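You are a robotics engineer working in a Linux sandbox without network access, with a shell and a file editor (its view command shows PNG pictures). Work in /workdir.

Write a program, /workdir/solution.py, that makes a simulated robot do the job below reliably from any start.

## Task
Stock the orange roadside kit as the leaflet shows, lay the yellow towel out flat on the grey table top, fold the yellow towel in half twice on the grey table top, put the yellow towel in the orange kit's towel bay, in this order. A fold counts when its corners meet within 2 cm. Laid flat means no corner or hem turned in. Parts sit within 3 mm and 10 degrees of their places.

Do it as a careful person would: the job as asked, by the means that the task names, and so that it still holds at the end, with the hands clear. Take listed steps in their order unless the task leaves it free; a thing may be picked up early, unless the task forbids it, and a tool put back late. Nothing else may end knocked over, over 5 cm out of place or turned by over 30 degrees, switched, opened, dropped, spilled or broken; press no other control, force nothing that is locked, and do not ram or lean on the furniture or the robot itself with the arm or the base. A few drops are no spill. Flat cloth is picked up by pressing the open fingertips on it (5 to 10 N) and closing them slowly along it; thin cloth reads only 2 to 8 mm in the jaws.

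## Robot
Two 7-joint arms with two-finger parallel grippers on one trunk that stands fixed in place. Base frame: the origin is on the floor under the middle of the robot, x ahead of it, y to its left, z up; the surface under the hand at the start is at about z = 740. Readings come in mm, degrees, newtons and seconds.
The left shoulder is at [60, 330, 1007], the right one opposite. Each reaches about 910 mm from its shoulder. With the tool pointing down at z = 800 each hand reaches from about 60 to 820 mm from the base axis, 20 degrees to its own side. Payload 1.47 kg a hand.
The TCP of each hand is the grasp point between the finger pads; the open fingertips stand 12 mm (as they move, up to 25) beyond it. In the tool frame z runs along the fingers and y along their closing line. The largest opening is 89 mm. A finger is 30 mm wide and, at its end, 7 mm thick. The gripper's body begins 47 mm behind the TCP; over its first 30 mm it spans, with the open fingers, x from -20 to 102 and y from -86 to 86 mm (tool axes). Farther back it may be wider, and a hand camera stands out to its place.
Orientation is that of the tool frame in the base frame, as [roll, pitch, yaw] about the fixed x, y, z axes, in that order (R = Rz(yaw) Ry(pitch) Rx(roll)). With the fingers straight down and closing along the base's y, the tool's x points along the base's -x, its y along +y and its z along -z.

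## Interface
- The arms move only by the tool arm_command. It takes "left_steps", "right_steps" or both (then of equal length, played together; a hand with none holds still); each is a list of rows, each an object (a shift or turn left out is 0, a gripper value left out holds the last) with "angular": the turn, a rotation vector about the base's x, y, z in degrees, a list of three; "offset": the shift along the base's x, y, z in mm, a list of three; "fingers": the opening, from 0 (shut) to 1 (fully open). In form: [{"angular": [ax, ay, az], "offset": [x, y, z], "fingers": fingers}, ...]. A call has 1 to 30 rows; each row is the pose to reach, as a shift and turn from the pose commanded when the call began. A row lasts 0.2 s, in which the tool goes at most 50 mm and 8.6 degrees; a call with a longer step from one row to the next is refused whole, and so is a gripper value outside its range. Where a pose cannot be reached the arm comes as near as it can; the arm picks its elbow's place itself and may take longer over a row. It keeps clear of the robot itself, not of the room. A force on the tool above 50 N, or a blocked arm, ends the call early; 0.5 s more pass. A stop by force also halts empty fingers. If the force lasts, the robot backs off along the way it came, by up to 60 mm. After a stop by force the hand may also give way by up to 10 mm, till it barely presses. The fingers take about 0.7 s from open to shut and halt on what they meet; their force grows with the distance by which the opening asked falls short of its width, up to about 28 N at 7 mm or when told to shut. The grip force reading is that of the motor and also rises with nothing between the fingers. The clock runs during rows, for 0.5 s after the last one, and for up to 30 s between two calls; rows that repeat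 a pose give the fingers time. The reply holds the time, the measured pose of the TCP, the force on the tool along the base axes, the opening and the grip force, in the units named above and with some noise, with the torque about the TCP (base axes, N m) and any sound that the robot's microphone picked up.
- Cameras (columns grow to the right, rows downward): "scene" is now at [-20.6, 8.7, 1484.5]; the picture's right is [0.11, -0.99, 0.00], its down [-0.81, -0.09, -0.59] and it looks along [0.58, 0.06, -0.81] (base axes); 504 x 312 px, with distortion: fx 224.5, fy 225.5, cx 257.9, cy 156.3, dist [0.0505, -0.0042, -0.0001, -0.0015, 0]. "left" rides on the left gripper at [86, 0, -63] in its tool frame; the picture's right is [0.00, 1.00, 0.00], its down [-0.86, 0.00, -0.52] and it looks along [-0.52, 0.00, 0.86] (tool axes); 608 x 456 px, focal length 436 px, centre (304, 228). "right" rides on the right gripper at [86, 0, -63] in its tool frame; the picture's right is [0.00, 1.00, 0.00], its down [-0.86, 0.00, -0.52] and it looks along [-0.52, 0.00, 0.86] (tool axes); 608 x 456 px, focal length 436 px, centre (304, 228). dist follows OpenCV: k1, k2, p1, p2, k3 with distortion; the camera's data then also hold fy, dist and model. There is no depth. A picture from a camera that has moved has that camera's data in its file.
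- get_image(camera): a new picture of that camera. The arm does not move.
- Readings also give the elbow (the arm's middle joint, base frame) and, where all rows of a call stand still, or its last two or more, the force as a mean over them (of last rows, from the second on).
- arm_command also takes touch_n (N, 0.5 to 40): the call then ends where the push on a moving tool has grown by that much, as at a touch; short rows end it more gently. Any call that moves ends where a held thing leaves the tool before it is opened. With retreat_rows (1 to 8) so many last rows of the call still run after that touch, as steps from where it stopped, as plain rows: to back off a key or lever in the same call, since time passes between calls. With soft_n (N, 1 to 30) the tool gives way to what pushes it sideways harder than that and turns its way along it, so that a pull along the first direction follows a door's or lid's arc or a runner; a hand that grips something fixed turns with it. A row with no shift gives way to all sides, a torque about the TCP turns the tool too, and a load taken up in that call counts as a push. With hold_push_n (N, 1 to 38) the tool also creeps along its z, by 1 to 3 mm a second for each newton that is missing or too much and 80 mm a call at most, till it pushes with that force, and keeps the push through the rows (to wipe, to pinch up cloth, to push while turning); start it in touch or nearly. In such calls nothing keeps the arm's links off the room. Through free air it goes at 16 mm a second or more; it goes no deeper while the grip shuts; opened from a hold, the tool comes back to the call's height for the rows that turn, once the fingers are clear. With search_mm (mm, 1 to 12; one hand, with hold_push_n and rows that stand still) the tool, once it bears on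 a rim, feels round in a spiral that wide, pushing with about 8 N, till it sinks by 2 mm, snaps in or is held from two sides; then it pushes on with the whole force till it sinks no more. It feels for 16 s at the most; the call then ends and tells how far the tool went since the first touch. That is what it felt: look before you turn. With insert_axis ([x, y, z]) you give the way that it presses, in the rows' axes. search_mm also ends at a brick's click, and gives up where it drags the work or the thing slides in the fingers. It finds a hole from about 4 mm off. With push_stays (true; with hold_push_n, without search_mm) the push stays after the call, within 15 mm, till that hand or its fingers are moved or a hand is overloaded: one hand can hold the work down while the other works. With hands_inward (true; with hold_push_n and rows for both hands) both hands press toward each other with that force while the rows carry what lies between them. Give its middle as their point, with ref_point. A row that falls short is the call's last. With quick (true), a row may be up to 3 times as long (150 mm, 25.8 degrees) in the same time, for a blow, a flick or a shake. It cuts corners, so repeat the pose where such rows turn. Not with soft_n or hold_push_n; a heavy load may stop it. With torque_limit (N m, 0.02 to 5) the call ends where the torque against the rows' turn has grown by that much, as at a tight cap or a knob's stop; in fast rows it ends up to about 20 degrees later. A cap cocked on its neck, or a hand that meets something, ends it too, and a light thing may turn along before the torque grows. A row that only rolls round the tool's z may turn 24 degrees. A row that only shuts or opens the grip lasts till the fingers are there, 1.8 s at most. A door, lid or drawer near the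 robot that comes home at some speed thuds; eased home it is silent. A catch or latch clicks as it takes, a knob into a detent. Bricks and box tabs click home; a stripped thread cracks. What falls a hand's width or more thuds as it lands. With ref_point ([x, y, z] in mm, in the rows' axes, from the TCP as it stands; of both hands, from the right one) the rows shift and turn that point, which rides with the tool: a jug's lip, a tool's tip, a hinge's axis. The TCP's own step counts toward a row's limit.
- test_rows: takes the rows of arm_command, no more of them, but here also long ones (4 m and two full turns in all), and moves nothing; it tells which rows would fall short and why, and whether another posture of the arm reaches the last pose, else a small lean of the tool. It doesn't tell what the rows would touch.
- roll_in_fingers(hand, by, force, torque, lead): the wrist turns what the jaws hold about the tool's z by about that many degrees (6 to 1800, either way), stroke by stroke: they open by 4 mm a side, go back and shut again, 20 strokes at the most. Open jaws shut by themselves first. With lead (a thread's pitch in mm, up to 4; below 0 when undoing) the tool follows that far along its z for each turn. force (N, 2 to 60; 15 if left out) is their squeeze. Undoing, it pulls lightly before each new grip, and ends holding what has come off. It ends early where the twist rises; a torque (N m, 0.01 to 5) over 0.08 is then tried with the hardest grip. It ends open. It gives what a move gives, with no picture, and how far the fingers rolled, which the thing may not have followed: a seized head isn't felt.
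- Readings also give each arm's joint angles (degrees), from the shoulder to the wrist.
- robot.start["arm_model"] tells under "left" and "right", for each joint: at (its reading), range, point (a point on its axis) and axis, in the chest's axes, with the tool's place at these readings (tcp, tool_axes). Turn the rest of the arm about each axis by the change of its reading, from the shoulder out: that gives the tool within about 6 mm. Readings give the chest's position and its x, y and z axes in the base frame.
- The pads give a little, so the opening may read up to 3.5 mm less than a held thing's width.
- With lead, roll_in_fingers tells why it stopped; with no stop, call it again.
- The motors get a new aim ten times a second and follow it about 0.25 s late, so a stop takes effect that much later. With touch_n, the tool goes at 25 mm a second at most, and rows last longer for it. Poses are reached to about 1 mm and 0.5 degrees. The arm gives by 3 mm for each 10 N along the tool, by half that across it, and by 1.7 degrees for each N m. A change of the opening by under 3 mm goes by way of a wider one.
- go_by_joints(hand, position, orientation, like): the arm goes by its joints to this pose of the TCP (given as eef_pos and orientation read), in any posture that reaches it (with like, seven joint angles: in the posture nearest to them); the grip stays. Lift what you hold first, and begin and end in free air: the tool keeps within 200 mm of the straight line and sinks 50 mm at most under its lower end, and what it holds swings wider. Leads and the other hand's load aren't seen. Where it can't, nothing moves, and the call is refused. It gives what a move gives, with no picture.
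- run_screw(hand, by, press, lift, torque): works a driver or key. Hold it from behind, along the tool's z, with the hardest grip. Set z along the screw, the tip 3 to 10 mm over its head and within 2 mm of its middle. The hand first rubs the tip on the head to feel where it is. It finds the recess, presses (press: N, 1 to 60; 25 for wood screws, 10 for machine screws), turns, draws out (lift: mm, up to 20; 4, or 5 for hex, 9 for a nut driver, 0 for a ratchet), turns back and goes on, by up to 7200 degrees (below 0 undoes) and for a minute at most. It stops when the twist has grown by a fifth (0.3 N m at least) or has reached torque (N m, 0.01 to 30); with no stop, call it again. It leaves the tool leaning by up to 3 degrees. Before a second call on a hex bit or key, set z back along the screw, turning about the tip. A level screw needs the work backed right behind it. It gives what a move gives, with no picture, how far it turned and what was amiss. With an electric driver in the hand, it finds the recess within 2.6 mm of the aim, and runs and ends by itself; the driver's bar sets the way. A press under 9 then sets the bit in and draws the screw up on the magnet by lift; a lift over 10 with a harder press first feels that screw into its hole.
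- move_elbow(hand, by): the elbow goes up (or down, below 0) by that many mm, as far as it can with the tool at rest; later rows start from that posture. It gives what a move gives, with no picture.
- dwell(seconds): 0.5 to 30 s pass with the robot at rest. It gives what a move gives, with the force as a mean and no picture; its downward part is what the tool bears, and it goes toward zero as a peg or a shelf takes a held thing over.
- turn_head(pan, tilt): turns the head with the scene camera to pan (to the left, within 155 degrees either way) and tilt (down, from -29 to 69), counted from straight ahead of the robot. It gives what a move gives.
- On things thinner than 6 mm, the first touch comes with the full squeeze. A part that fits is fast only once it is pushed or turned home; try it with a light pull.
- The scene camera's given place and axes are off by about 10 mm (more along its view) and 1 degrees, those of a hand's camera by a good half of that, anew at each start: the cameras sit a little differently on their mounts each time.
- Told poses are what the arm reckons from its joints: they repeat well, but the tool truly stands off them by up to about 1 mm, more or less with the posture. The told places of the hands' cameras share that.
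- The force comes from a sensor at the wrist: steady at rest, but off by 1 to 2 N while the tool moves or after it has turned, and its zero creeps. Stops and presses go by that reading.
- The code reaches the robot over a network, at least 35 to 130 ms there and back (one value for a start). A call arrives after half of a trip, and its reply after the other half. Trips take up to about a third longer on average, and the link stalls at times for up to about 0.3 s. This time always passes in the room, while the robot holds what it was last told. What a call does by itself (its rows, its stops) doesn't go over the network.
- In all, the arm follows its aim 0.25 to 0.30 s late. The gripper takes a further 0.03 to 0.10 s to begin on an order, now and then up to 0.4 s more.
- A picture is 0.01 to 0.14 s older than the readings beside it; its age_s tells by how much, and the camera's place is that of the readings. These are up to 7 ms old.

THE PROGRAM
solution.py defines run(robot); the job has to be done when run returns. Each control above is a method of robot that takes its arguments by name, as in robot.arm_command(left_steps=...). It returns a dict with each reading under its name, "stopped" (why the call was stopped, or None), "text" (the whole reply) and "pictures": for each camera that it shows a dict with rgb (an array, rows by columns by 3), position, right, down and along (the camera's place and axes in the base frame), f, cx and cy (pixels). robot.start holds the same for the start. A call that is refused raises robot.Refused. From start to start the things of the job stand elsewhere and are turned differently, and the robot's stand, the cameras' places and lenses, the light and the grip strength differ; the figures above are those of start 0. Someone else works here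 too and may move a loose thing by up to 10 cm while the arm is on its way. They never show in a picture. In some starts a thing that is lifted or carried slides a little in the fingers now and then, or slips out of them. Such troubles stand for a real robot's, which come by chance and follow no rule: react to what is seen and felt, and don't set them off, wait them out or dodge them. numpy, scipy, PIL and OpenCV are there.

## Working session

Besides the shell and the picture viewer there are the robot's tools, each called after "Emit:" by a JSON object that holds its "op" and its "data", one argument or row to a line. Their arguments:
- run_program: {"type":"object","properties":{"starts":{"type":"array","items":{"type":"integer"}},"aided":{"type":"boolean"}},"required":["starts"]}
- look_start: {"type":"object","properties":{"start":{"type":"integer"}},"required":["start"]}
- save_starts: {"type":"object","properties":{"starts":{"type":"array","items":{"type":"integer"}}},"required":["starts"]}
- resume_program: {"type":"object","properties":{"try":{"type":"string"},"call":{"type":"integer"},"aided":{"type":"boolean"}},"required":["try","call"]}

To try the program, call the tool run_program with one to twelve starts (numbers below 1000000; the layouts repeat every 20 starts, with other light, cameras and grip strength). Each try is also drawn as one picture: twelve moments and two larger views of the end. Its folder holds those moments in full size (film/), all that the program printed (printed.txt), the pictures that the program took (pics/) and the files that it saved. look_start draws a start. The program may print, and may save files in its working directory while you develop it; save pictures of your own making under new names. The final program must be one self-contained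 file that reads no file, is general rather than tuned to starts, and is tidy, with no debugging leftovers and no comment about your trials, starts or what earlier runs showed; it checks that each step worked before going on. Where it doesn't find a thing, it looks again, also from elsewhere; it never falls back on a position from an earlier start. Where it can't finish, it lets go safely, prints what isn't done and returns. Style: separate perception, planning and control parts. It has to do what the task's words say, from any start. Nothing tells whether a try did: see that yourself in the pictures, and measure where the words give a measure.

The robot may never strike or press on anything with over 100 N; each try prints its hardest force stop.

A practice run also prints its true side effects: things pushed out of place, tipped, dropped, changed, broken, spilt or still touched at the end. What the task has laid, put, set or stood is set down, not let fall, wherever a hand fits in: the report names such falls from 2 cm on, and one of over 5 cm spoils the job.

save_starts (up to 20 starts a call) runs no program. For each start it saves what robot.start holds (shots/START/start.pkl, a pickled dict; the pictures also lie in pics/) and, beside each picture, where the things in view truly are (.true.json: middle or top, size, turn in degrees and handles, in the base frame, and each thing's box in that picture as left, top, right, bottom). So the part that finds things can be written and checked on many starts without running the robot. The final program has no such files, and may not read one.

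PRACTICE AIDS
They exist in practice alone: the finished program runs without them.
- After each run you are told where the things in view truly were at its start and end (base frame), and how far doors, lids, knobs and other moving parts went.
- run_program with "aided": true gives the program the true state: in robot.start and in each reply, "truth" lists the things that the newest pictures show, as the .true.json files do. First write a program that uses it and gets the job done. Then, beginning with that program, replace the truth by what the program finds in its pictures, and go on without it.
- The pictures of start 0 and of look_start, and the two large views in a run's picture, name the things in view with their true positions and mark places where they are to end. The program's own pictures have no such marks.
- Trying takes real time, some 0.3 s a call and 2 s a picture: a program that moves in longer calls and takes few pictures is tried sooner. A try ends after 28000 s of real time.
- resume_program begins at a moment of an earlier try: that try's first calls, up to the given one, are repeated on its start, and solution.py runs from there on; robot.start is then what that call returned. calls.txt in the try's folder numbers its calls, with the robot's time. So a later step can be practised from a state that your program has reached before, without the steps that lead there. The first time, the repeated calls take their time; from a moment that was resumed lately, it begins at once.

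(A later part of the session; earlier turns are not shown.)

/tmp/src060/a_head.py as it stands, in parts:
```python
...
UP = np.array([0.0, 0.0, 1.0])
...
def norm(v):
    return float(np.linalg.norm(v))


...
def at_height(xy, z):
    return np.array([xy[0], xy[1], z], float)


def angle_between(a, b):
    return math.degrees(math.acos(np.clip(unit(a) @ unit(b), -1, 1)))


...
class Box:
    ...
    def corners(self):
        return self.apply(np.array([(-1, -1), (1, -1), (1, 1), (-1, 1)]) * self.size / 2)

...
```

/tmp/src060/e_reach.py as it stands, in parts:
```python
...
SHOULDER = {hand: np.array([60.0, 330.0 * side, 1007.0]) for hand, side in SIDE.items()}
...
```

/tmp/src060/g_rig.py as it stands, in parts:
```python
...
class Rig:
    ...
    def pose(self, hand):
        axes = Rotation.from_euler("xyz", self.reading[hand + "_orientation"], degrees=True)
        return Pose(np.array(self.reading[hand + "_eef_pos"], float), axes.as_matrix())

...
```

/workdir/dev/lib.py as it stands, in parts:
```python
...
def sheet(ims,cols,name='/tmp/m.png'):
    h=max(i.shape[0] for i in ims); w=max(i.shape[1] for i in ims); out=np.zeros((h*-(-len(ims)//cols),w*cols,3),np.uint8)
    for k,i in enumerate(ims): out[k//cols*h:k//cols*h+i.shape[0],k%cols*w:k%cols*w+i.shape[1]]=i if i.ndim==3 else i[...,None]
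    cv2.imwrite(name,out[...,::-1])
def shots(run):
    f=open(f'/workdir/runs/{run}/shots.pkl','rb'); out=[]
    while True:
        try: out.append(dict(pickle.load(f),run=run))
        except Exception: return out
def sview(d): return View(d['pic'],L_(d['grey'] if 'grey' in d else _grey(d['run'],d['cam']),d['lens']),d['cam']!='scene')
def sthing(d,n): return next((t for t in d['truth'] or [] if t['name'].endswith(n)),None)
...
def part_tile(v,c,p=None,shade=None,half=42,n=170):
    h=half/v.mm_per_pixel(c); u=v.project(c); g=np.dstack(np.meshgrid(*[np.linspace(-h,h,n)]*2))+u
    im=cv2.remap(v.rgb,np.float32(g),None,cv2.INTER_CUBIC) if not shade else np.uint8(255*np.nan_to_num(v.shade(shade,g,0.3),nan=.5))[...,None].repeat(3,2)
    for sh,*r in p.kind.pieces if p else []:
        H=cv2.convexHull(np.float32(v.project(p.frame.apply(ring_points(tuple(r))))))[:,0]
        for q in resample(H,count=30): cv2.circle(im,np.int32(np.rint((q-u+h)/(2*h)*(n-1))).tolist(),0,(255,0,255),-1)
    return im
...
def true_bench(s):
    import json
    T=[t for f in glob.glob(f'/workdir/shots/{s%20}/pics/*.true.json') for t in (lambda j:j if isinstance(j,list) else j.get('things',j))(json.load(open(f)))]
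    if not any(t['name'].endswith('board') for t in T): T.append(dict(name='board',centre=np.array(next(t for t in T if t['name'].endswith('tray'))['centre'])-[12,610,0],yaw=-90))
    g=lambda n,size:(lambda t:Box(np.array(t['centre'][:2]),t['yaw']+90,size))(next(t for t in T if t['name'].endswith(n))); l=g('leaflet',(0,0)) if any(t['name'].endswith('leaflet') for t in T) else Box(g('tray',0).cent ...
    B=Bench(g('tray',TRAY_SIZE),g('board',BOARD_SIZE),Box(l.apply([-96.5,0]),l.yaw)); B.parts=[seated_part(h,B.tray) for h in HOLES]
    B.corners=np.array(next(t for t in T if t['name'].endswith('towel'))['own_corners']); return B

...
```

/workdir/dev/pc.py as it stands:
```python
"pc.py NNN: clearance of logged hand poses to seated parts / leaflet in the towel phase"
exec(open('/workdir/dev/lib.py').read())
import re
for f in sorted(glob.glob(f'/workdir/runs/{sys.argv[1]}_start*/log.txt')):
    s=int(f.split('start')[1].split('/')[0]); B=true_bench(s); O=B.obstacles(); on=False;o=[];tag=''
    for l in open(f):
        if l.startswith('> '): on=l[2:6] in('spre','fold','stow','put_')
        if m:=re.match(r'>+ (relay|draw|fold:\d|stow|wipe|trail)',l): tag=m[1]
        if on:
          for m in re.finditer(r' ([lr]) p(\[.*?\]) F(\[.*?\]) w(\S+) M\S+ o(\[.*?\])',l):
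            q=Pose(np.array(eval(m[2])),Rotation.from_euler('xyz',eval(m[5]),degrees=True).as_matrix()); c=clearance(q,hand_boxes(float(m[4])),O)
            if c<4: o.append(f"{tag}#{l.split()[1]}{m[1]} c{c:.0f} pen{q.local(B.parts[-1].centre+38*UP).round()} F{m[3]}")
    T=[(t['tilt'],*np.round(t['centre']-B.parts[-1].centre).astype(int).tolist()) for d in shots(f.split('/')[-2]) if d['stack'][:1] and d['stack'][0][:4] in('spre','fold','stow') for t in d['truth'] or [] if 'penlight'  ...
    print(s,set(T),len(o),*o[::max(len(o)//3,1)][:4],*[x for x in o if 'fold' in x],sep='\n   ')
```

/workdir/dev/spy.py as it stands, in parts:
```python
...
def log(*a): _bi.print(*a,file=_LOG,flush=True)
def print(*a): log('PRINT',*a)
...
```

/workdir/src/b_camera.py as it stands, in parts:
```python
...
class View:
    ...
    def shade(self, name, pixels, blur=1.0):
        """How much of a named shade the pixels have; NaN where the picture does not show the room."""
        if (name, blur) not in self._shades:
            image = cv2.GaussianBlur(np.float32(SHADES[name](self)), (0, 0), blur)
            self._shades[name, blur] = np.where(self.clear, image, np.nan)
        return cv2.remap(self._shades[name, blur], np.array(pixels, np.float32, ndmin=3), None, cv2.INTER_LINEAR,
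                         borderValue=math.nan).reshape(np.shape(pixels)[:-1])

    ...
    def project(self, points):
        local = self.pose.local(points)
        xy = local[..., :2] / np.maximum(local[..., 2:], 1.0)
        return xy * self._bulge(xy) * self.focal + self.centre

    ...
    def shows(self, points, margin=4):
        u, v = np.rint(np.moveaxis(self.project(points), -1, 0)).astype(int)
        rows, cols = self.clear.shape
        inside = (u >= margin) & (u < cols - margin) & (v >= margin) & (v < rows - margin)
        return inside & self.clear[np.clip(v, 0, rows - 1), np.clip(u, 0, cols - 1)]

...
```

```bash
cd /workdir; cat src/d1_towelsee.py; cat dev/f3.py; cat dev/spy.py
```

```text
# =============================================================================
# Perception: the towel
# =============================================================================

CLOTH_Z = TABLE_Z + 2
TOWEL_SIDE = 294.0


@dataclass
class Corner:
    """Where two edges of an outline meet or would meet: their directions, straight runs and the cloth's shortfall."""
    tip: np.ndarray
    edges: np.ndarray
    runs: np.ndarray
    bluntness: float
    roughness: float = 0.0

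    @property
    def angle(self):
        return angle_between(*self.edges)

    @property
    def inward(self):
        return unit(self.edges.sum(axis=0))

    @property
    def merit(self):
        """Above zero for what looks like one of the cloth's own corners, lying flat."""
        return (min(self.runs.min(), 80) - 2 * abs(self.angle - 92) - min(4 * self.bluntness, 8 + self.bluntness / 2)
                - 25 * self.roughness)


@dataclass
class Sheet:
    """The towel as it lies: its outline, whether all of that was seen, the box that fits its sides, and
    the corners of that box at which the cloth stands up."""
    outline: np.ndarray
    whole: bool
    corners: list
    box: Box
    raised: tuple = ()

    @property
    def share(self):
        return cv2.contourArea(np.float32(self.outline)) / TOWEL_SIDE ** 2

    @property
    def overhang(self):
        return max(outside_by(self.box.corners, point) for point in self.outline)

    @property
    def dent(self):
        hull = cv2.convexHull(np.float32(self.outline))[:, 0]
        return -min(outside_by(hull, point) for point in self.outline)

    @property
    def gaps(self):
        """How far the cloth stays away from each corner of its box."""
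        return np.array([outside_by(self.outline, corner) for corner in self.box.corners])

    @property
    def tips(self):
        """Where the hems would meet near each corner of the box."""
        tips = []
        for xy, gap in zip(self.box.corners, self.gaps):
            offsets = np.abs(Box(xy, self.box.yaw).local(self.outline))
            ring = np.abs(np.hypot(*offsets.T) - 1.6 * gap - 40) < 27
            sides = [self.outline[ring & (offsets.argmax(axis=1) == axis)] for axis in (0, 1)]
            tip = crossing(*map(fit_line, sides)) if min(map(len, sides)) > 4 else xy
            tips.append(tip if norm(tip - xy) < 2 * gap + 5 else xy)
        return np.array(tips)

    @property
    def flaws(self):
        """Corners that are turned in or end a pleated hem, each with the box's axis along which to wipe."""
        tips, gaps = self.tips, self.gaps
        flaws = {k: 1 for k in range(4) if outside_by(self.outline, tips[k]) > 10 or k in self.raised}
        for k, ends in enumerate(((0, 1), (1, 2), (2, 3), (3, 0))):
            if norm(tips[ends[0]] - tips[ends[1]]) < TOWEL_SIDE - 16:
                flaws[max(ends, key=gaps.item)] = k % 2
        return flaws


def towel_mask(view):
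    yellow = (view.yellow > 0.52) & (view.red > -0.05) & (view.red < 0.36) & view.clear
    yellow = cv2.morphologyEx(np.uint8(yellow), cv2.MORPH_CLOSE, np.ones((5, 5), np.uint8))
    return ndimage.binary_fill_holes(yellow)


def fit_line(points):
    """A point on the line through the points, and its direction from first to last."""
    middle = points.mean(axis=0)
    direction = np.linalg.svd(points - middle, full_matrices=False)[2][0]
    return middle, direction * np.sign(direction @ (points[-1] - points[0]) + 1e-9)


def crossing(line, other):
    (p, u), (q, v) = line, other
    return p + u * ((q - p) @ across(v)) / (u @ across(v) + 1e-9)


def straight_run(points):
    length = 6
    while length < len(points):
        chord = across(unit(points[length] - points[0]))
        if np.abs((points[:length] - points[0]) @ chord).max() > 1.2 + 0.05 * length:
            break
        length += 1
    return 2.0 * (length + 2)


def corner_between(outline, first, last, span):
    """The corner of the edges that leave an outline's samples `first` and `last`, judged from `span` samples."""
    steps = np.arange(3, min(170, len(outline) // 2))
    sides = [outline[(first - steps) % len(outline)], outline[(last + steps) % len(outline)]]
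    lines = [fit_line(side[:span]) for side in sides]
    tip = crossing(*lines)
    return Corner(tip, np.array([line[1] for line in lines]), np.array([straight_run(side) for side in sides]),
                  abs(outside_by(outline, tip)))


def sharp_corners(outline):
    back, ahead = np.roll(outline, 9, axis=0) - outline, np.roll(outline, -9, axis=0) - outline
    sharpness = (back * ahead).sum(axis=1) / (np.linalg.norm(back, axis=1) * np.linalg.norm(ahead, axis=1) + 1e-9)
    for i in np.flatnonzero((sharpness == ndimage.maximum_filter1d(sharpness, 15, mode="wrap")) & (sharpness > -0.75)):
        if outside_by(outline, outline[i] + (back[i] + ahead[i]) / 2) < 0:
            corner = corner_between(outline, i, i, 12)
            yield corner if corner.bluntness < 4 else replace(corner, tip=outline[i], bluntness=8.0)


def cut_corners(outline):
    """Square corners that are cut short by a dog-ear."""
    vertices = cv2.approxPolyDP(np.float32(outline), 4.5, True)[:, 0]
    ends = sorted(np.linalg.norm(outline - vertex, axis=1).argmin() for vertex in vertices)
    edges = [(a, b) for a, b in zip(ends, ends[1:] + ends[:1]) if norm(outline[a] - outline[b]) > 55]
    for (_, first), (last, _) in itertools.permutations(edges, 2):
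        if 0 < (last - first) % len(outline) < 60:
            corner = corner_between(outline, first, last, 36)
            if corner.merit > 25 and 4 < outside_by(outline, corner.tip) < 50:
                yield corner


def find_corners(outline):
    corners = []
    for corner in sorted([*sharp_corners(outline), *cut_corners(outline)], key=lambda corner: -corner.merit):
        if all(norm(corner.tip - other.tip) > 15 + 1.8 * other.bluntness for other in corners):
            corners.append(corner)
    return corners


def fit_box(outline):
    """The box through the middle stretches of an outline's four sides."""
    yaw = wrap(cv2.minAreaRect(np.float32(outline))[2], 90)
    for _ in range(3):
        axes = np.array([along(yaw), along(yaw + 90)])
        local = outline @ axes.T
        size = np.ptp(local, axis=0)
        scaled = 2 * (local - local.min(axis=0)) / size - 1
        limits, slants = np.zeros((2, 2)), []
        for k, (end, sign) in itertools.product((0, 1), enumerate((-1, 1))):
            side = local[(np.abs(scaled[:, 1 - k]) < 0.7) & (sign * scaled[:, k] > 0)]
            if len(side) < 8:
                limits[k, end] = sign * (sign * local[:, k]).max()
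                continue
            limits[k, end] = np.median(side[:, k])
            slants.append(((2 * k - 1) * np.polyfit(side[:, 1 - k], side[:, k], 1)[0], size[1 - k] ** 2))
        box = Box(limits.mean(axis=1) @ axes, yaw, limits[:, 1] - limits[:, 0])
        if slants:
            slopes, weights = zip(*slants)
            yaw += float(np.clip(math.degrees(np.average(slopes, weights=weights)), -3, 3))
    return box


def roughness(view, shading, corner):
    """From 0 to 1: how plainly hems or wrinkles show inside a corner."""
    steps = np.dstack(np.meshgrid(*[np.arange(8, 90, 1.5)] * 2))
    points = np.dstack([corner.tip + steps @ corner.edges, np.full(steps.shape[:2], CLOTH_Z)])
    slopes = cv2.remap(shading, np.float32(view.project(points)), None, cv2.INTER_LINEAR)
    return float(np.interp(np.percentile(slopes, 97.5), (0.008, 0.022), (0, 1)))


def find_towel(view, z=CLOTH_Z):
    mask = np.uint8(towel_mask(view))
    contours, _ = cv2.findContours(mask, cv2.RETR_EXTERNAL, cv2.CHAIN_APPROX_NONE)
    if not contours:
        return None
    pixels = ndimage.gaussian_filter1d(np.float64(max(contours, key=cv2.contourArea)[:, 0]), 1.0, axis=0, mode="wrap")
    outline = resample(view.on_plane(pixels, z)[:, :2])
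    if len(outline) < 100 or cv2.contourArea(np.float32(outline)) < 3000:
        return None
    margin = cv2.erode(np.uint8(view.clear), np.ones((7, 7), np.uint8), borderValue=0)
    whole = bool(margin[tuple(np.int32(pixels).T[::-1])].all())
    shading = (ndimage.gaussian_gradient_magnitude(np.log(np.float32(view.rgb[..., :2]).mean(axis=2) + 8), 2.0)
               * cv2.erode(mask, np.ones((15, 15), np.uint8)))
    corners = [replace(corner, roughness=roughness(view, shading, corner)) for corner in find_corners(outline)
               if view.shows([at_height(corner.tip + 12 * along(way), z) for way in range(0, 360, 45)]).all()]
    return Sheet(outline, whole, corners, fit_box(outline))


def corner_shortfalls(sheet, view):
    """How far the cloth seems to stop short of each corner; seen from beyond its own side, a raised corner does."""
    seen = replace(find_towel(view) or sheet, box=sheet.box)
    return [outside_by(seen.outline, tip) for tip in seen.tips]


def with_raised_corners(sheet, right_view, left_view):
    shortfalls = corner_shortfalls(sheet, right_view)[:2] + corner_shortfalls(sheet, left_view)[2:]
    return replace(sheet, raised=tuple(k for k in range(4) if shortfalls[k] > 14))


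def arch_depth(view, frame):
    """How deep a notch an arch makes in the outline of a hem that runs across just ahead of a frame's origin."""
    ahead, aside = np.arange(2, 50, 0.5), np.arange(-45, 45.1, 0.5)
    points = frame.apply(np.dstack(np.meshgrid(ahead, aside)))
    pixels = view.project(np.dstack([points, np.full(points.shape[:2], CLOTH_Z)]))
    yellow = cv2.remap(np.float32(view.yellow), np.float32(pixels), None, cv2.INTER_LINEAR)
    cloth = yellow > np.percentile(yellow, (25, 88)).mean()
    hem = ndimage.median_filter((cloth * ahead).max(axis=1), 7)
    notch = np.minimum(np.maximum.accumulate(hem), np.maximum.accumulate(hem[::-1])[::-1]) - hem
    return float(notch[np.abs(aside) < 10].max())


def lies_open(sheet):
    return sheet.share > 0.88 and sheet.box.size.min() > TOWEL_SIDE - 14 and sheet.gaps.max() < 45


def lies_flat(sheet):
    return sheet.share > 0.955 and sheet.box.size.min() > TOWEL_SIDE - 10 and sheet.dent < 13 and not sheet.flaws


def seeming_folds(sheet):
    """How many times a towel seems to be folded, however untidily."""
    return next((folds for folds in (1, 2) if sheet.share < 0.6 / folds
                 and np.abs(sheet.box.size - TOWEL_SIDE / np.array([2, folds])).max() < 30), 0)


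def by_free_corners(sheet):
    """The sheet without those corners of its outline that the folds have made."""
    folds = seeming_folds(sheet)
    free = [corner for corner in sheet.corners if (sheet.box.local(corner.tip)[:folds] < -30).all()]
    return replace(sheet, corners=free or sheet.corners)


def by_corners_near(sheet, spot):
    """The sheet with only the corners at one of its ends."""
    nearest = min((norm(corner.tip - spot) for corner in sheet.corners), default=0)
    return replace(sheet, corners=[corner for corner in sheet.corners if norm(corner.tip - spot) < nearest + 25])


def lies_folded(sheet, folds):
    """A ply that is short on one side sticks out on the other, so a tight outline means that the corners meet."""
    excess = sheet.box.size - TOWEL_SIDE / np.array([2, folds])
    overhang, gap = {1: (8, 14), 2: (4.1, 9)}[folds]
    return -10 < excess.min() and excess.max() < 7 and sheet.overhang < overhang and sheet.gaps.max() < gap


"f3.py NNN.. : fold outcomes"
import re,glob,sys,numpy as np
for pat in sys.argv[1:]:
  for f in sorted(glob.glob(f'/workdir/runs/{pat}_start*/log.txt')):
    on=False;o=[];K=None
    for l in open(f):
        if m:=re.match(r'> (fold:\d|stow)',l): on=True;o.append('| '+m[1][-1])
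        elif not on: continue
        elif re.match(r'<+ (fold|stow)',l):
            on=False
            if K is not None: d=np.linalg.norm(K[:,None]-K,axis=2); o.append(f'true{d[d<200].max():.0f}')
            o.append('X' if 'TROUBLE' in l else 'ok')
        elif l.startswith('ARCH'): o.append('a'+l.split()[1])
        elif l.startswith('PINCH'): o.append('w'+','.join(re.findall(r', (-?[\d.]+)\)',l.split('{')[1]))+'BAD'*('BAD' in l))
        elif m:=re.search(r'TOWEL (\[\[.*\]\])',l): K=np.array(eval(m[1]))
        elif (m:=re.search(r'size\[(.*?)\] share \S+ over (\S+) gaps\[(.*?)\]',l)) and '| 1' != [x for x in o if x[0]=='|'][-1]: o.append('x'.join(str(round(float(x))) for x in m[1].split())+f' o{m[2]} g{max(map(float,m[3].split())):.0f}')
    if o: print(f.split('/')[-2][1:].replace('start',''),*o)
import time as _time, pickle as _pickle, builtins as _bi, traceback as _tb
np.set_printoptions(precision=1,suppress=True,linewidth=200)
_LOG=open('log.txt','w')
def log(*a): _bi.print(*a,file=_LOG,flush=True)
def print(*a): log('PRINT',*a)
class TimeUp(BaseException): pass
def limited(seconds):
    def deco(f):
        def g(robot):
            Spy.limit=seconds
            try: f(robot)
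            except TimeUp: log('PRINT TIMEUP')
        return g
    return deco
class Spy:
    "logs every robot call to log.txt; keeps pictures with truth in shots.pkl"
    me=None; limit=real=1e9
    def __init__(s,robot):
        Spy.me=s; s.r=robot; s.start=dict(robot.start); s.Refused=robot.Refused; s.n=0; s.t0=_time.time(); s.truth=robot.start.get('truth'); s.last=s.start; s.shots=open('shots.pkl','wb'); s.stack=[]; s.rig=None
        if 'left_eef_pos' not in s.start: s.start=dict(s.dwell(seconds=0.5))
        if 'arm_model' not in s.start or len(s.start.get('pictures',()))<3:
            s.start['pictures']={c:{'rgb':np.full((9,9,3),128)} for c in('left','right','scene')}
            s.start['arm_model']={h:{'axis':[(Rotation.from_euler('xyz',s.start[h+'_orientation'],degrees=True).as_matrix()[:,2]*g).tolist()]*7} for h,g in(('left',-1),('right',1))}
    def thing(s,name): return next((t for t in s.truth or [] if t['name'].endswith(name)),None)
    def __getattr__(s,name):
        def call(**k):
            s.n+=1
            if s.last.get('time_s',0)>s.limit or _time.time()-s.t0>s.real: raise TimeUp()
            try: r=getattr(s.r,name)(**k)
            except s.Refused as e: log('  #',s.n,name,'REFUSED',e); raise
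            s.truth=r.get('truth',s.truth)
            hs=[h for h in HANDS if h+'_steps' in k or k.get('hand')==h or name=='dwell']
            if 'time_s' in r:
                s.last=r
                ex={a:v for a,v in r.items() if not a.startswith(('left_','right_','left j','right j','chest','head','truth','pict','text','time','stopped'))}
                log('  #',s.n,name[:3],r['time_s'],int(_time.time()-s.t0),*[f"{h[0]} p{r[h+'_eef_pos']} F{r[h+'_contact_force']} w{r[h+'_width']} M{r[h+'_moment']} o{r[h+'_orientation']} j{[int(x) for x in r[h+'_joint angles']]}".replace(', ',',') for h in hs],*[f'{a[:5]}={v:.1f}' for a,v in k.items() if a in('touch_n','hold_push_n','search_mm','soft_n')],('STOP '+r['stopped'][:130]) if r['stopped'] else '',ex or '')
            else:
                t=s.thing('towel') if name=='get_image' else None
                log('  #',s.n,name,k.get('camera',r['text'][:150]),*(('TOWEL',np.int32(t['own_corners']).tolist(),t['lies_open'],t['top_z']) if t else ()))
                if name=='get_image':
                    c=k['camera']; _pickle.dump(dict(n=s.n,cam=c,pic=r['pictures'][c],truth=r.get('truth'),stack=list(s.stack),lens=s.rig.lens[c].error,grey=s.rig.lens[c].grey,read={a:v for a,v in s.last.items() if a.startswith(('left','right','time'))}),s.shots); s.shots.flush()
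            return r
        return call
def trace(cls,names,show=lambda r:''):
    def wrap_(name):
        f=getattr(cls,name)
        def g(self,*a,**k):
            S=Spy.me; tag=name+''.join(f':{x}' for x in a if isinstance(x,(int,str))); S.stack.append(tag); log('>'*len(S.stack),tag)
            try: r=f(self,*a,**k)
            except Trouble as e: log('<'*len(S.stack),tag,'TROUBLE',e); raise
            finally: S.stack.pop()
            log('<'*(len(S.stack)+1),tag,'@',S.n,show(r)); return r
        setattr(cls,name,g)
    for n in names.split(): wrap_(n)
def sheet_text(s): return 'NONE' if not s else f'SHEET c{s.box.centre} yaw {s.box.yaw:.1f} size{s.box.size} share {s.share:.3f} over {s.overhang:.1f} gaps{s.gaps} whole {s.whole}'
_init=Rig.__init__
def _rig_init(self,robot): _init(self,robot); Spy.me.rig=self
Rig.__init__=_rig_init
def save(name,img): cv2.imwrite(name+'.png',np.ascontiguousarray(img[...,::-1]))
```

```bash
cd /workdir; cat > /tmp/a.py <<'E'
exec(open('/workdir/dev/lib.py').read())
ims=[]
for s in (15,221,50,238):
    D=shots(f'060_start{s}')
    for i,d in enumerate(D):
        t=sthing(d,'towel')
        if not t or d['cam']=='scene' or 'spread' not in d['stack']: continue
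        K=np.array(t['own_corners']); v=sview(d)
        if angle_between(v.pose.R[:,2],-UP)<15: continue
        if np.ptp(K[:,0])<250: continue
        for k in K:
            if k[2]>750 and v.shows([k]).all() and norm(v.pose.p-k)<480:
                top=next(e for e in D[i-1::-1] if angle_between(sview(e).pose.R[:,2],-UP)<15)
                for e in (top,d):
                    im=part_tile(sview(e),at_height(k,745),half=55,n=230); cv2.putText(im,f"{s}#{e['n']} {np.int32(k)}",(2,12),0,0.42,(255,0,255),1); ims.append(im)
sheet(ims,6)
E
python /tmp/a.py
```

```text
(no output)
```

View /tmp/m.png

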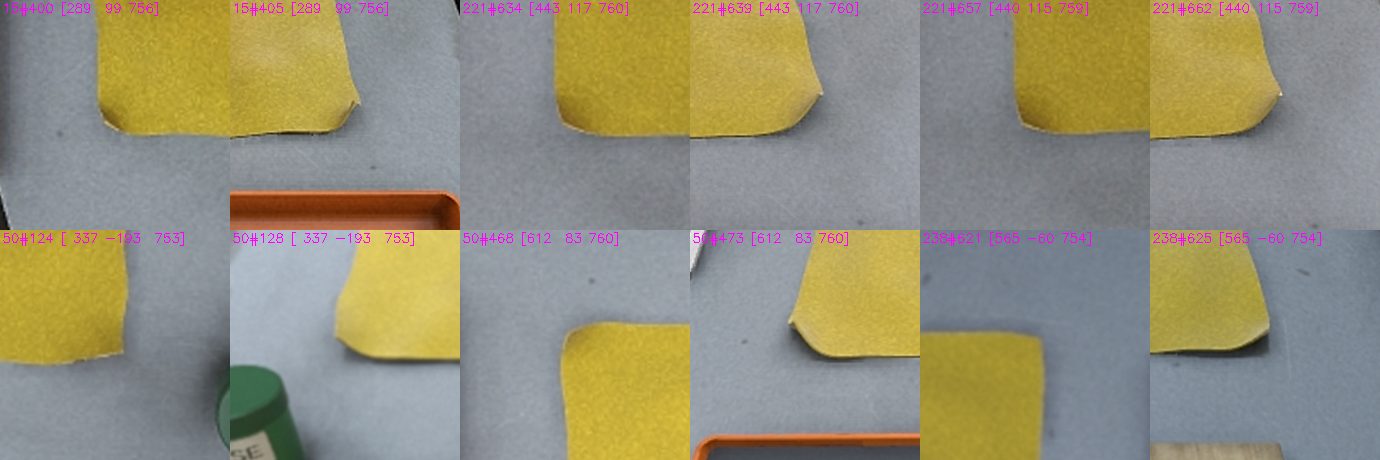

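```bash
cd /workdir; cat > /tmp/a.py <<'E'
import re,glob,numpy as np
for f in sorted(glob.glob('/workdir/runs/0[4-6]*_start*/log.txt')):
    ev=[];t=0;last=None
    for l in open(f):
        if q:=re.match(r'  # \d+ \w\w\w ([\d.]+) ',l): t=float(q[1])
        if m:=re.match(r'>+ (relay:\w+|wipe|fold:\d|stow|draw_out|trail)',l): ev.append(m[1].replace('relay:','R')[:2] if 'relay' in l else m[1].replace('old:','')[:2])
        elif m:=re.search(r'TOWEL (\[\[.*\]\])',l):
            K=np.array(eval(m[1])); 
            if ev and not isinstance(ev[-1],str): ev.pop()
            ev.append((t,K))
    for c in range(4):
        idx=[i for i,e in enumerate(ev) if not isinstance(e,str) and e[1][c,2]>749 and min(np.linalg.norm(e[1][c]-e[1][j]) for j in range(4) if j!=c)>268]
        if idx:
            seg=ev[max(idx[0]-3,0):idx[-1]+7]
            def show(e):
                if isinstance(e,str): return e
                K=e[1]; d=np.sort(np.linalg.norm(K[:,:2]-K[c,:2],axis=1))[1]
                return f"[z{K[c,2]-740} {d:.0f}{'n' if K[c,0]<K[:,0].mean() else 'f'}]"
            print(f.split('/')[-2][1:].replace('start',''),*map(show,seg))
E
python /tmp/a.py | cut -c1-230
```

```text
45_26 RT [z3 59n] RF [z12 291f] RF [z9 295f]
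45_30 RT [z15 177f] RF [z10 280f] wi [z12 291f] f1 [z1 3f] f2 [z10 1n] dr [z13 42n]
45_35 RF [z2 111f] RF [z10 273f] wi [z10 277f] wi
45_6 RT [z16 202n] RF [z17 275n]
45_70 RF [z12 248n] RF [z11 276n] wi [z11 285n] f1 [z14 4f] f2 [z1 12n] st [z5 8n]
54_10 RT [z3 208n] RF [z14 286n] wi [z10 292n] f1 [z12 5f] f2 [z13 22n] dr
54_26 RT [z3 217n] RF [z10 284n] f1 [z10 5f] f2 [z10 6n] st [z12 19n]
54_30 RT [z6 219n] RF [z10 291n] wi [z10 289n] f1
54_30 RT [z27 205f] RF [z11 273f] wi [z17 287f] f1
54_35 RT [z26 241n] RF [z29 275n] f1
54_55 RT [z2 225n] RF [z12 284n] RF [z10 290n] wi [z10 291n] f1 [z13 6n] f2 [z11 5n]
54_6 RT [z13 182f] RF [z11 278f] wi [z11 289f] f1 [z1 3f] f2 [z2 5f] st
55_30 RT [z18 195n] RF [z10 289n] f1
57_186 RT [z13 175f] RF [z11 282f] wi [z11 292f] f1 [z1 2f] f2 [z2 2f]
57_46 RT [z14 207f] RF [z11 278f] wi [z12 289f] f1 [z1 2f] f2 [z2 4f]
58_26 RT [z13 174f] RF [z10 292f] f1 [z1 2f] f2 [z2 1f]
59_200 RT [z21 165f] RF [z17 286f] f1 [z1 32f] f2 [z4 4f] st [z8 2f]
59_207 RT [z2 204n] RF [z16 284n] f1 [z19 15f] f2
59_213 wi [z14 216f] RF [z11 280f] wi [z12 288f] f1 [z1 28f] f2 [z4 19f] st [z8 21f]
60_15 RF [z16 251f] RF [z33 276f] wi [z32 277f] wi [z1 219f] RF [z1 292f] f1 [z1 5n]
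60_15 wi [z5 224n] RF [z16 283n] f1 [z18 14f] RT [z36 34f] RF [z19 229f]
60_221 RF [z22 266n] wi [z20 283n] wi [z19 286n] f1 [z22 14f] f2 [z21 16f] RT [z31 23f]
60_238 wi [z15 213f] RF [z11 280f] wi [z14 290f] f1 [z1 4f] f2 [z2 3f] st [z7 3f]
60_26 RF [z1 194f] RF [z13 294f]
60_50 RT [z5 212n] RF [z13 287n] f1 [z15 14f] f2 [z15 17n] tr [z24 14f]
60_50 wi [z23 209f] RF [z12 273f] wi [z20 285f] f1 [z1 3f] RT [z1 199n] RF [z1 257n]
```

```bash
cd /workdir; awk '/# 191 /,/# 197 /' runs/060_start30/log.txt | cut -c1-420; cat src/e_reach.py; cat > /tmp/a.py <<'E'
exec(open('/workdir/dev/lib.py').read())
for s in (15,35,6,26,46,10,30,50,221,225,238):
    last={}
    for d in shots(f'060_start{s}'):
        for n in('tray','board','leaflet'):
            t=sthing(d,n)
            if t:
                if n in last and norm(np.subtract(t['centre'],last[n][1]))>1.5: print(s,n,last[n][0],d['n'],d['stack'],np.subtract(t['centre'],last[n][1]),t['yaw'])
                last[n]=d['n'],t['centre']
E
python /tmp/a.py
```

```text
  # 191 arm 339.8 870 l p[411.6,-61.8,1121.7] F[0.8,0.7,1.7] w88.7 M[-0.14,0.26,-0.06] o[-180.0,-30.8,-0.1] j[-7,-10,59,105,-17,61,59]  
  # 192 get_image left TOWEL [[568, -217, 741], [576, 79, 741], [279, 83, 741], [295, -183, 754]] 0.99 759.0
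<< look:left:0:31 @ 192 SHEET c[427.9 -65.8] yaw -0.1 size[284.6 295.1] share 0.965 over 6.3 gaps[25.   4.6  3.2  0. ] whole True
>> smooth
>>> wipe:left
  # 193 arm 343.2 875 l p[381.2,517.8,1041.1] F[-0.1,0.3,0.3] w88.7 M[-0.05,-0.01,-0.01] o[-180.0,0.0,78.6] j[-28,-20,-1,125,0,75,48]  
  # 194 go_ 346.6 878 l p[380.0,519.5,1039.7] F[0.7,-0.9,-1.9] w88.7 M[0.2,0.08,-0.03] o[179.9,-0.1,165.1] j[-32,-20,1,125,0,75,134]  
  # 195 arm 350.0 882 l p[541.1,-139.4,910.4] F[0.1,0.1,0.0] w12.4 M[-0.01,0.02,-0.01] o[180.0,0.0,90.1] j[27,49,32,59,-24,77,145] r p[547.3,-360.0,909.4] F[0.3,0.0,-0.1] w11.5 M[-0.02,0.06,0.0] o[179.8,-0.1,-0.4] j[-4,7,1,118,0,54,-2]  
  # 196 arm 353.2 885 l p[430.5,-174.1,870.8] F[0.4,0.2,0.3] w12.4 M[-0.03,0.05,-0.01] o[180.0,0.0,90.1] j[28,40,35,82,-24,64,157] r p[547.4,-224.8,861.5] F[0.0,-0.1,0.0] w11.5 M[-0.01,0.02,0.01] o[179.8,0.0,0.0] j[-36,20,51,118,-20,50,27]  {'left hand out of reach, approached as far as the arm can': 'row 4 (row 4: the arm would meet the other arm; short by 29.0 mm and 0.0 degrees)'}
<<< wipe:left TROUBLE a move ended early: left hand out of reach, approached as far as the arm can
<< smooth TROUBLE a move ended early: left hand out of reach, approached as far as the arm can
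< spread TROUBLE a move ended early: left hand out of reach, approached as far as the arm can
PRINT a move ended early: left hand out of reach, approached as far as the arm can
> put_down
  # 197 arm 356.7 888 l p[423.0,-36.8,784.9] F[0.2,-0.5,0.2] w12.4 M[0.08,0.03,-0.01] o[-179.9,0.0,90.0] j[11,29,35,116,-25,41,152] r p[540.6,-86.3,784.8] F[0.3,0.1,0.0] w11.5 M[-0.03,0.06,0.01] o[179.8,0.1,0.0] j[-13,37,44,110,-35,47,50]  
# =============================================================================
# Planning: reach
# =============================================================================

FULL_OPENING, FINGER_WIDTH = 89.0, 30.0
SIDE = {"left": 1.0, "right": -1.0}
OTHER = {"left": "right", "right": "left"}
SHOULDER = {hand: np.array([60.0, 330.0 * side, 1007.0]) for hand, side in SIDE.items()}
UPPER_ARM, FOREARM, FOREARM_DROOP = 297.7, 351.2, 12.75
WRIST_BEHIND, WRIST_ASIDE = 247.0, 76.0
CAMERA_PLACE = np.array([86.0, 0.0, -63.0])
CAMERA_SIGHT = unit([-0.517, 0.0, 0.856])


def tip_length(opening):
    """How far the fingertips stand beyond the TCP."""
    return float(np.interp(opening, (0, 34, 52, 70, 85, 89), (25.6, 25.0, 23.0, 19.2, 13.7, 12.0)))


def azimuth(hand, p):
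    return heading(np.asarray(p)[:2] - SHOULDER[hand][:2])


@dataclass
class Posture:
    """An elbow-up arm: how much farther it could stretch, and how far its wrist is bent and rolled."""
    elbow: np.ndarray
    wrist: np.ndarray
    slack: float
    bend: float
    roll: float

    @property
    def span(self):
        return UPPER_ARM + FOREARM - self.slack


def posture(hand, pose):
    shoulder, pointing = SHOULDER[hand], pose.R[:, 2]
    flange = pose.p - WRIST_BEHIND * pointing
    outward = at_height(along(azimuth(hand, flange)), 0)
    aside = natural = unit(np.cross(pointing, np.cross(UP, outward)))
    for _ in range(4):
        wrist = flange - WRIST_ASIDE * aside
        span = norm(wrist - shoulder)
        cosine = (span ** 2 + FOREARM ** 2 - UPPER_ARM ** 2) / (2 * span * FOREARM)
        slope = math.degrees(math.asin((wrist - shoulder)[2] / span) - math.acos(np.clip(cosine, -1, 1)))
        outward = at_height(along(azimuth(hand, wrist)), 0)
        forearm = along(slope - FOREARM_DROOP) @ [outward, UP]
        sideways = forearm - pointing * (forearm @ pointing)
        way = 1.0 if sideways @ natural > -0.3 * norm(sideways) else -1.0
        aside = unit(way * sideways + 0.1 * natural)
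    elbow = wrist - FOREARM * (along(slope) @ [outward, UP])
    return Posture(elbow, wrist, UPPER_ARM + FOREARM - span, way * angle_between(forearm, pointing),
                   heading(aside @ pose.R))


def easy_joints(hand, pose):
    """Rough joint angles of the elbow-up posture for a pose."""
    arm = posture(hand, pose)
    swing = azimuth(hand, arm.wrist)
    upper = arm.elbow - SHOULDER[hand]
    lean = math.degrees(math.atan2(upper[:2] @ along(swing), upper[2]))
    return [-SIDE[hand] * swing, lean - 10, 0.0, angle_between(upper, arm.wrist - arm.elbow) + 23, 0.0,
            arm.bend, SIDE[hand] * wrap(tool_yaw(pose.R) - swing)]


def leaned(hand, pose, slack=25.0):
    """The pose with the fingers swung outward just as far as the arm's length asks."""
    axis = np.cross(at_height(along(azimuth(hand, pose.p)), 0), UP)
    for lean in range(0, 65, 4):
        trial = Pose(pose.p, turn(axis * lean) @ pose.R)
        if posture(hand, trial).slack > slack:
            break
    return trial


def viewing(point, yaw, tilt, distance):
    """The tool pose whose camera has the point in the middle of its picture."""
    axes = tool_axes(yaw, tilt)
    return Pose(np.asarray(point, float) - axes @ (CAMERA_SIGHT * distance + CAMERA_PLACE), axes)


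def wrist_roll(hand, xy, yaw):
    return wrap(yaw - azimuth(hand, xy))


def footprint(xy, yaw):
    """The outline of a hand with its camera, seen from above."""
    return np.float32(Box(xy, yaw).apply([(-62, -88), (60, -88), (125, -45), (125, 45), (60, 88), (-62, 88)]))


15 tray 178 404 ['spread'] [0. 8. 0.] -89.0
```

```bash
cd /workdir; grep "< survey" runs/060_start{15,35}/log.txt | cut -c1-140; cat > /tmp/a.py <<'E'
exec(open('/workdir/dev/lib.py').read())
import re
for s in (15,35):
    B=true_bench(s); last=None
    for d in shots(f'060_start{s}'):
        if d['cam']!='left' or 'survey' in d['stack']: continue
        v=sview(d); xs=np.arange(B.tray.corners[:,0].min()+20,B.tray.corners[:,0].max()-20,10); ys=np.arange(-30,30,.5)+B.tray.corners[:,1].min()
        P=np.dstack([*np.meshgrid(xs,ys),np.full((len(ys),len(xs)),741)]); o=v.shade('orange',v.project(P))
        e=[ys[np.argmax(c>.5)] for c in o.T if (c>.5).any() and np.isfinite(c[:np.argmax(c>.5)]).all()]
        if len(e)>3: print(f"{d['n']}:{np.median(e)-B.tray.corners[:,1].min():.0f}",end=' ')
    print()
# wipes in line
for f in sorted(glob.glob('/workdir/runs/0[3-6]*_start*/log.txt')):
    on=False
    for l in open(f):
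        if re.match(r'>+ wipe',l): on=True
        elif on and 'hold_' in l or on and 'TROUBLE' in l:
            on=False
            P=[np.array(eval(x))[:2] for x in re.findall(r' p(\[.*?\])',both)]; Y=[round(eval(x)[2]) for x in re.findall(r' o(\[.*?\])',both)]
            if abs(P[0][1]-P[1][1])<80:
                def dist(p,a,b): t=np.clip((p-a)@(b-a)/norm(b-a)**2,0,1); return norm(a+t*(b-a)-p)
                print(f[14:-8],P[0].round(),P[1].round(),Y,'%.0f %.0f'%(dist(P[0],SHOULDER['right'][:2],P[1]),dist(P[1],SHOULDER['left'][:2],P[0])),'TROUBLE'*('TROUBLE' in l))
        elif ' l p[' in l and ' r p[' in l: both=l
E
python /tmp/a.py; python dev/pl.py 060_start15 | fold -w 200;  python dev/pl.py 060_start35 | fold -w 200
```

```text
runs/060_start15/log.txt:< survey @ 38 tray [421.5 255.8] -0.1 board [ 397.3 -319.5] -6.4 leaf [664.   -1.5] -3.2 SHEET c[430.9 -73.6] yaw 3
runs/060_start35/log.txt:< survey @ 38 tray [422.1 255.4] 0.2 board [ 395.6 -319.4] -6.7 leaf [666.2  -2.1] -3.0 SHEET c[455.2 -61.6] yaw 35
41:3 66:3 95:4 123:3 128:-12 150:3 189:3 193:2 219:11 224:12 252:11 280:12 307:11 324:11 341:11 372:11 400:11 405:-4 427:11 431:11 460:12 487:11 516:12 
41:4 65:4 94:4 120:4 125:-12 147:4 185:4 189:8 216:13 244:13 271:14 276:14 308:14 333:12 361:14 391:13 418:14 444:12 449:13 477:12 
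045_start15 [490.  86.] [298.  82.] [3, -87] 192 99 
045_start30 [540.  42.] [360.  43.] [0, -90] 180 91 
049_start30 [ 383. -194.] [ 594. -182.] [-89, 1] 45 211 
054_start46 [417. -83.] [605. -82.] [-179, -89] 77 188 
055_start6 [401. -84.] [600. -92.] [180, 89] 87 200 
055_start6 [401. -86.] [593. -92.] [180, 90] 84 193 
056_start10 [540.  56.] [365.  56.] [0, -90] 175 87 
057_start110 [506.  69.] [307.  56.] [-88, -178] 200 112 
058_start50 [ 355. -180.] [ 540. -183.] [-180, -90] 57 184 
060_start15 [ 252. -144.] [ 456. -158.] [178, 88] 94 205 
060_start30 [ 430. -174.] [ 547. -225.] [90, 0] 74 127 TROUBLE
060_start30 [ 423. -177.] [ 546. -224.] [90, 0] 72 132 TROUBLE
060_start30 [ 423. -176.] [ 547. -223.] [90, 0] 73 133 TROUBLE
060_start30 [ 417. -178.] [ 547. -224.] [90, 0] 72 137 TROUBLE
060_start30 [ 422. -178.] [ 546. -224.] [90, 0] 72 133 TROUBLE
060_start46 [415. -83.] [600. -82.] [89, -1] 76 185 
060_start50 [ 422. -178.] [ 594. -177.] [90, 0] 46 173 
_start15 survey#0@0 spread#38@48 draw_out:right#41 relay:True#66 relay:False#95 fold:1#128@219 fold:2#150@264 spread#189@344 shake_out#193 trail#193 relay:False#224 relay:False#252 relay:False#280 wip
e:left#307 wipe:right#324 relay#341 relay:False#372 fold:1#405@777 spread#427@822 relay:True#431 relay:False#460 relay:False#487 [#517 TIMEUP] END 1001s real 2802
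_start35 survey#0@0 spread#38@47 draw_out:right#41 relay:True#65 relay:False#94 fold:1#125@212 fold:2#147@258 spread#185@330 shake_out#189 trail#189 trail#216 trail#244 relay:False#276 draw_out:right#
308 relay:True#333 shake_out#361 trail#361 trail#391 trail#418 relay:False#449 relay:False#477 [#482 TIMEUP] END 933s real 2804
```

```bash
cd /workdir; for s in 221 225 238; do python dev/pl.py 060_start$s | fold -w 220; done; python dev/pc.py 060 | cut -c1-250
```

```text
start221 survey#0@0 R:bea~#45 L:bea#62 R:rol~#86 L:rol#104 R:pot~#125 L:pot#145 survey#158@310 R:nut~#201 L:nut#218 R:nut~#242 L:nut#260 L:bot#279 R:pen~#300 L:pen#320 survey#333@635 move_aside#371@670 trail#374 [#397 no
 wheel nut is in sight and within reach.] survey#399@738 L:nut#450 survey#465@844 spread#501@876 draw_out:left#506 relay:True#530 relay:False#560 relay:False#589 wipe:left#617 wipe:left#639 fold:1#662@1166 fold:2#685@121
2 BAD#712 <#732 d as far as the arm can': 'row 5 (row 5: the arm would meet the other arm; short by 29.0 mm and 0.0 degrees)'}> [#732 a move ended early: right hand out of reach, approached as far as the arm can.] survey
#737@1311 spread#771@1337 relay:True#774 relay:False#798 [#820 TIMEUP] END 1435s real 2803
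start225 survey#0@0 L:bea#46 R:rol~#72 L:rol#92 L:pot#111 survey#126@220 R:nut~#172 [#177 the wheel nut is no longer where it was seen.] survey#179@283 L:nut#224 R:nut~#245 L:nut#265 L:bot#286 L:pen#311 R:nut~#331 L:nut#
355 survey#368@638 spread#406@671 draw_out:right#409 relay:True#434 relay:False#462 fold:1#493@824 fold:2#515@872 <#518  can': 'row 5 (row 5: the arm would meet the other arm; short by 26.0 mm and 0.0 degrees)', 'stops s
o far': 1}> [#518 a move ended early: stopped in row 5 (left hand): the arm was blocked (arm near the other arm); the commanded pose is now the measured one.] survey#524@897 spread#558@921 relay:True#561 relay:False#587 
fold:1#618@1029 fold:2#643@1076 stow#679@1142 survey#697@1166 [#739 The job is done.] END 1214s real 2311
start238 survey#0@0 R:bea~#45 L:bea#68 L:rol#96 R:pot~#123 L:pot#141 survey#154@284 R:nut~#197 L:nut#214 L:nut#249 L:nut#271 R:bot~#295 L:bot#312 R:pen~#336 L:pen#356 survey#369@671 spread#405@699 draw_out:right#408 rela
y:True#434 relay:False#463 relay#489 wipe:right#516 wipe:right#533 relay#550 relay:False#578 wipe:right#604 fold:1#626@1114 fold:2#647@1155 stow#684@1220 survey#704@1254 [#741 The job is done.] END 1286s real 2504
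10
   {(0, -167, -691, -4)}
   21
   trail#260r c2 pen[ -5. -80. -51.] F[-0.5,-0.8,6.0]
   trail#321r c0 pen[ -4. -79. -53.] F[0.3,0.0,3.0]
   draw#438l c3 pen[ 94.  -6. -44.] F[0.4,-0.3,0.3]
15
   {(0, -56, -419, 5)}
   17
   trail#207r c0 pen[ -1. -56. -46.] F[0.3,0.3,-0.3]
   trail#212r c0 pen[ -2. -54. -53.] F[-0.5,-0.2,6.1]
   relay#231l c0 pen[-20. -70. -57.] F[-0.9,0.2,9.5]
   relay#236l c0 pen[-21. -70. -54.] F[1.2,-1.5,11.6]
221
   {(0, -1, 0, 0)}
   0
225
   {(0, -1, 0, 0)}
   0
237
   set()
   0
238
   {(0, 0, -1, 0)}
   0
26
   {(0, 102, -670, -4)}
   6
   trail#205r c0 pen[  2. -84. -49.] F[-1.3,-0.2,3.9]
   trail#234r c0 pen[  0. -84. -50.] F[-1.1,-1.1,4.1]
   trail#263r c0 pen[  2. -84. -52.] F[-1.5,-1.1,4.8]
30
   {(0, -167, -691, -4)}
   1
   relay#88l c3 pen[-29.  88. -56.] F[-0.9,0.3,4.2]
35
   {(0, -56, -419, 5)}
   56
   trail#204r c0 pen[ -2. -55. -43.] F[0.0,-0.9,5.2]
   trail#261r c0 pen[ -3. -55. -51.] F[-0.3,-0.1,1.5]
   trail#410r c0 pen[ -3. -55. -53.] F[-0.7,-0.7,5.0]
   relay#460l c0 pen[ -7. -67. -54.] F[-0.2,-1.6,11.3]
46
   {(0, 102, -670, -4)}
   2
   trail#204r c0 pen[  1. -85. -51.] F[-0.5,0.0,5.5]
   trail#205r c0 pen[  1. -85. -53.] F[1.2,0.3,4.4]
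50
   {(0, -167, -691, -4)}
   9
   trail#215r c4 pen[ -1. -82. -53.] F[0.7,0.7,4.1]
   trail#242r c2 pen[ -1. -81. -53.] F[0.8,-0.6,6.5]
   trail#272r c2 pen[ -2. -80. -53.] F[1.0,0.7,4.4]
6
   {(0, 102, -670, -4)}
   8
   trail#203r c0 pen[  2. -83. -52.] F[-0.2,-0.8,5.0]
   trail#395l c4 pen[125.  25. -56.] F[-0.7,0.2,9.6]
   relay#479l c2 pen[ -28. -125.  -51.] F[-0.3,-1.7,11.5]
   relay#481l c2 pen[ -30. -123.  -48.] F[-2.1,2.1,12.6]
```

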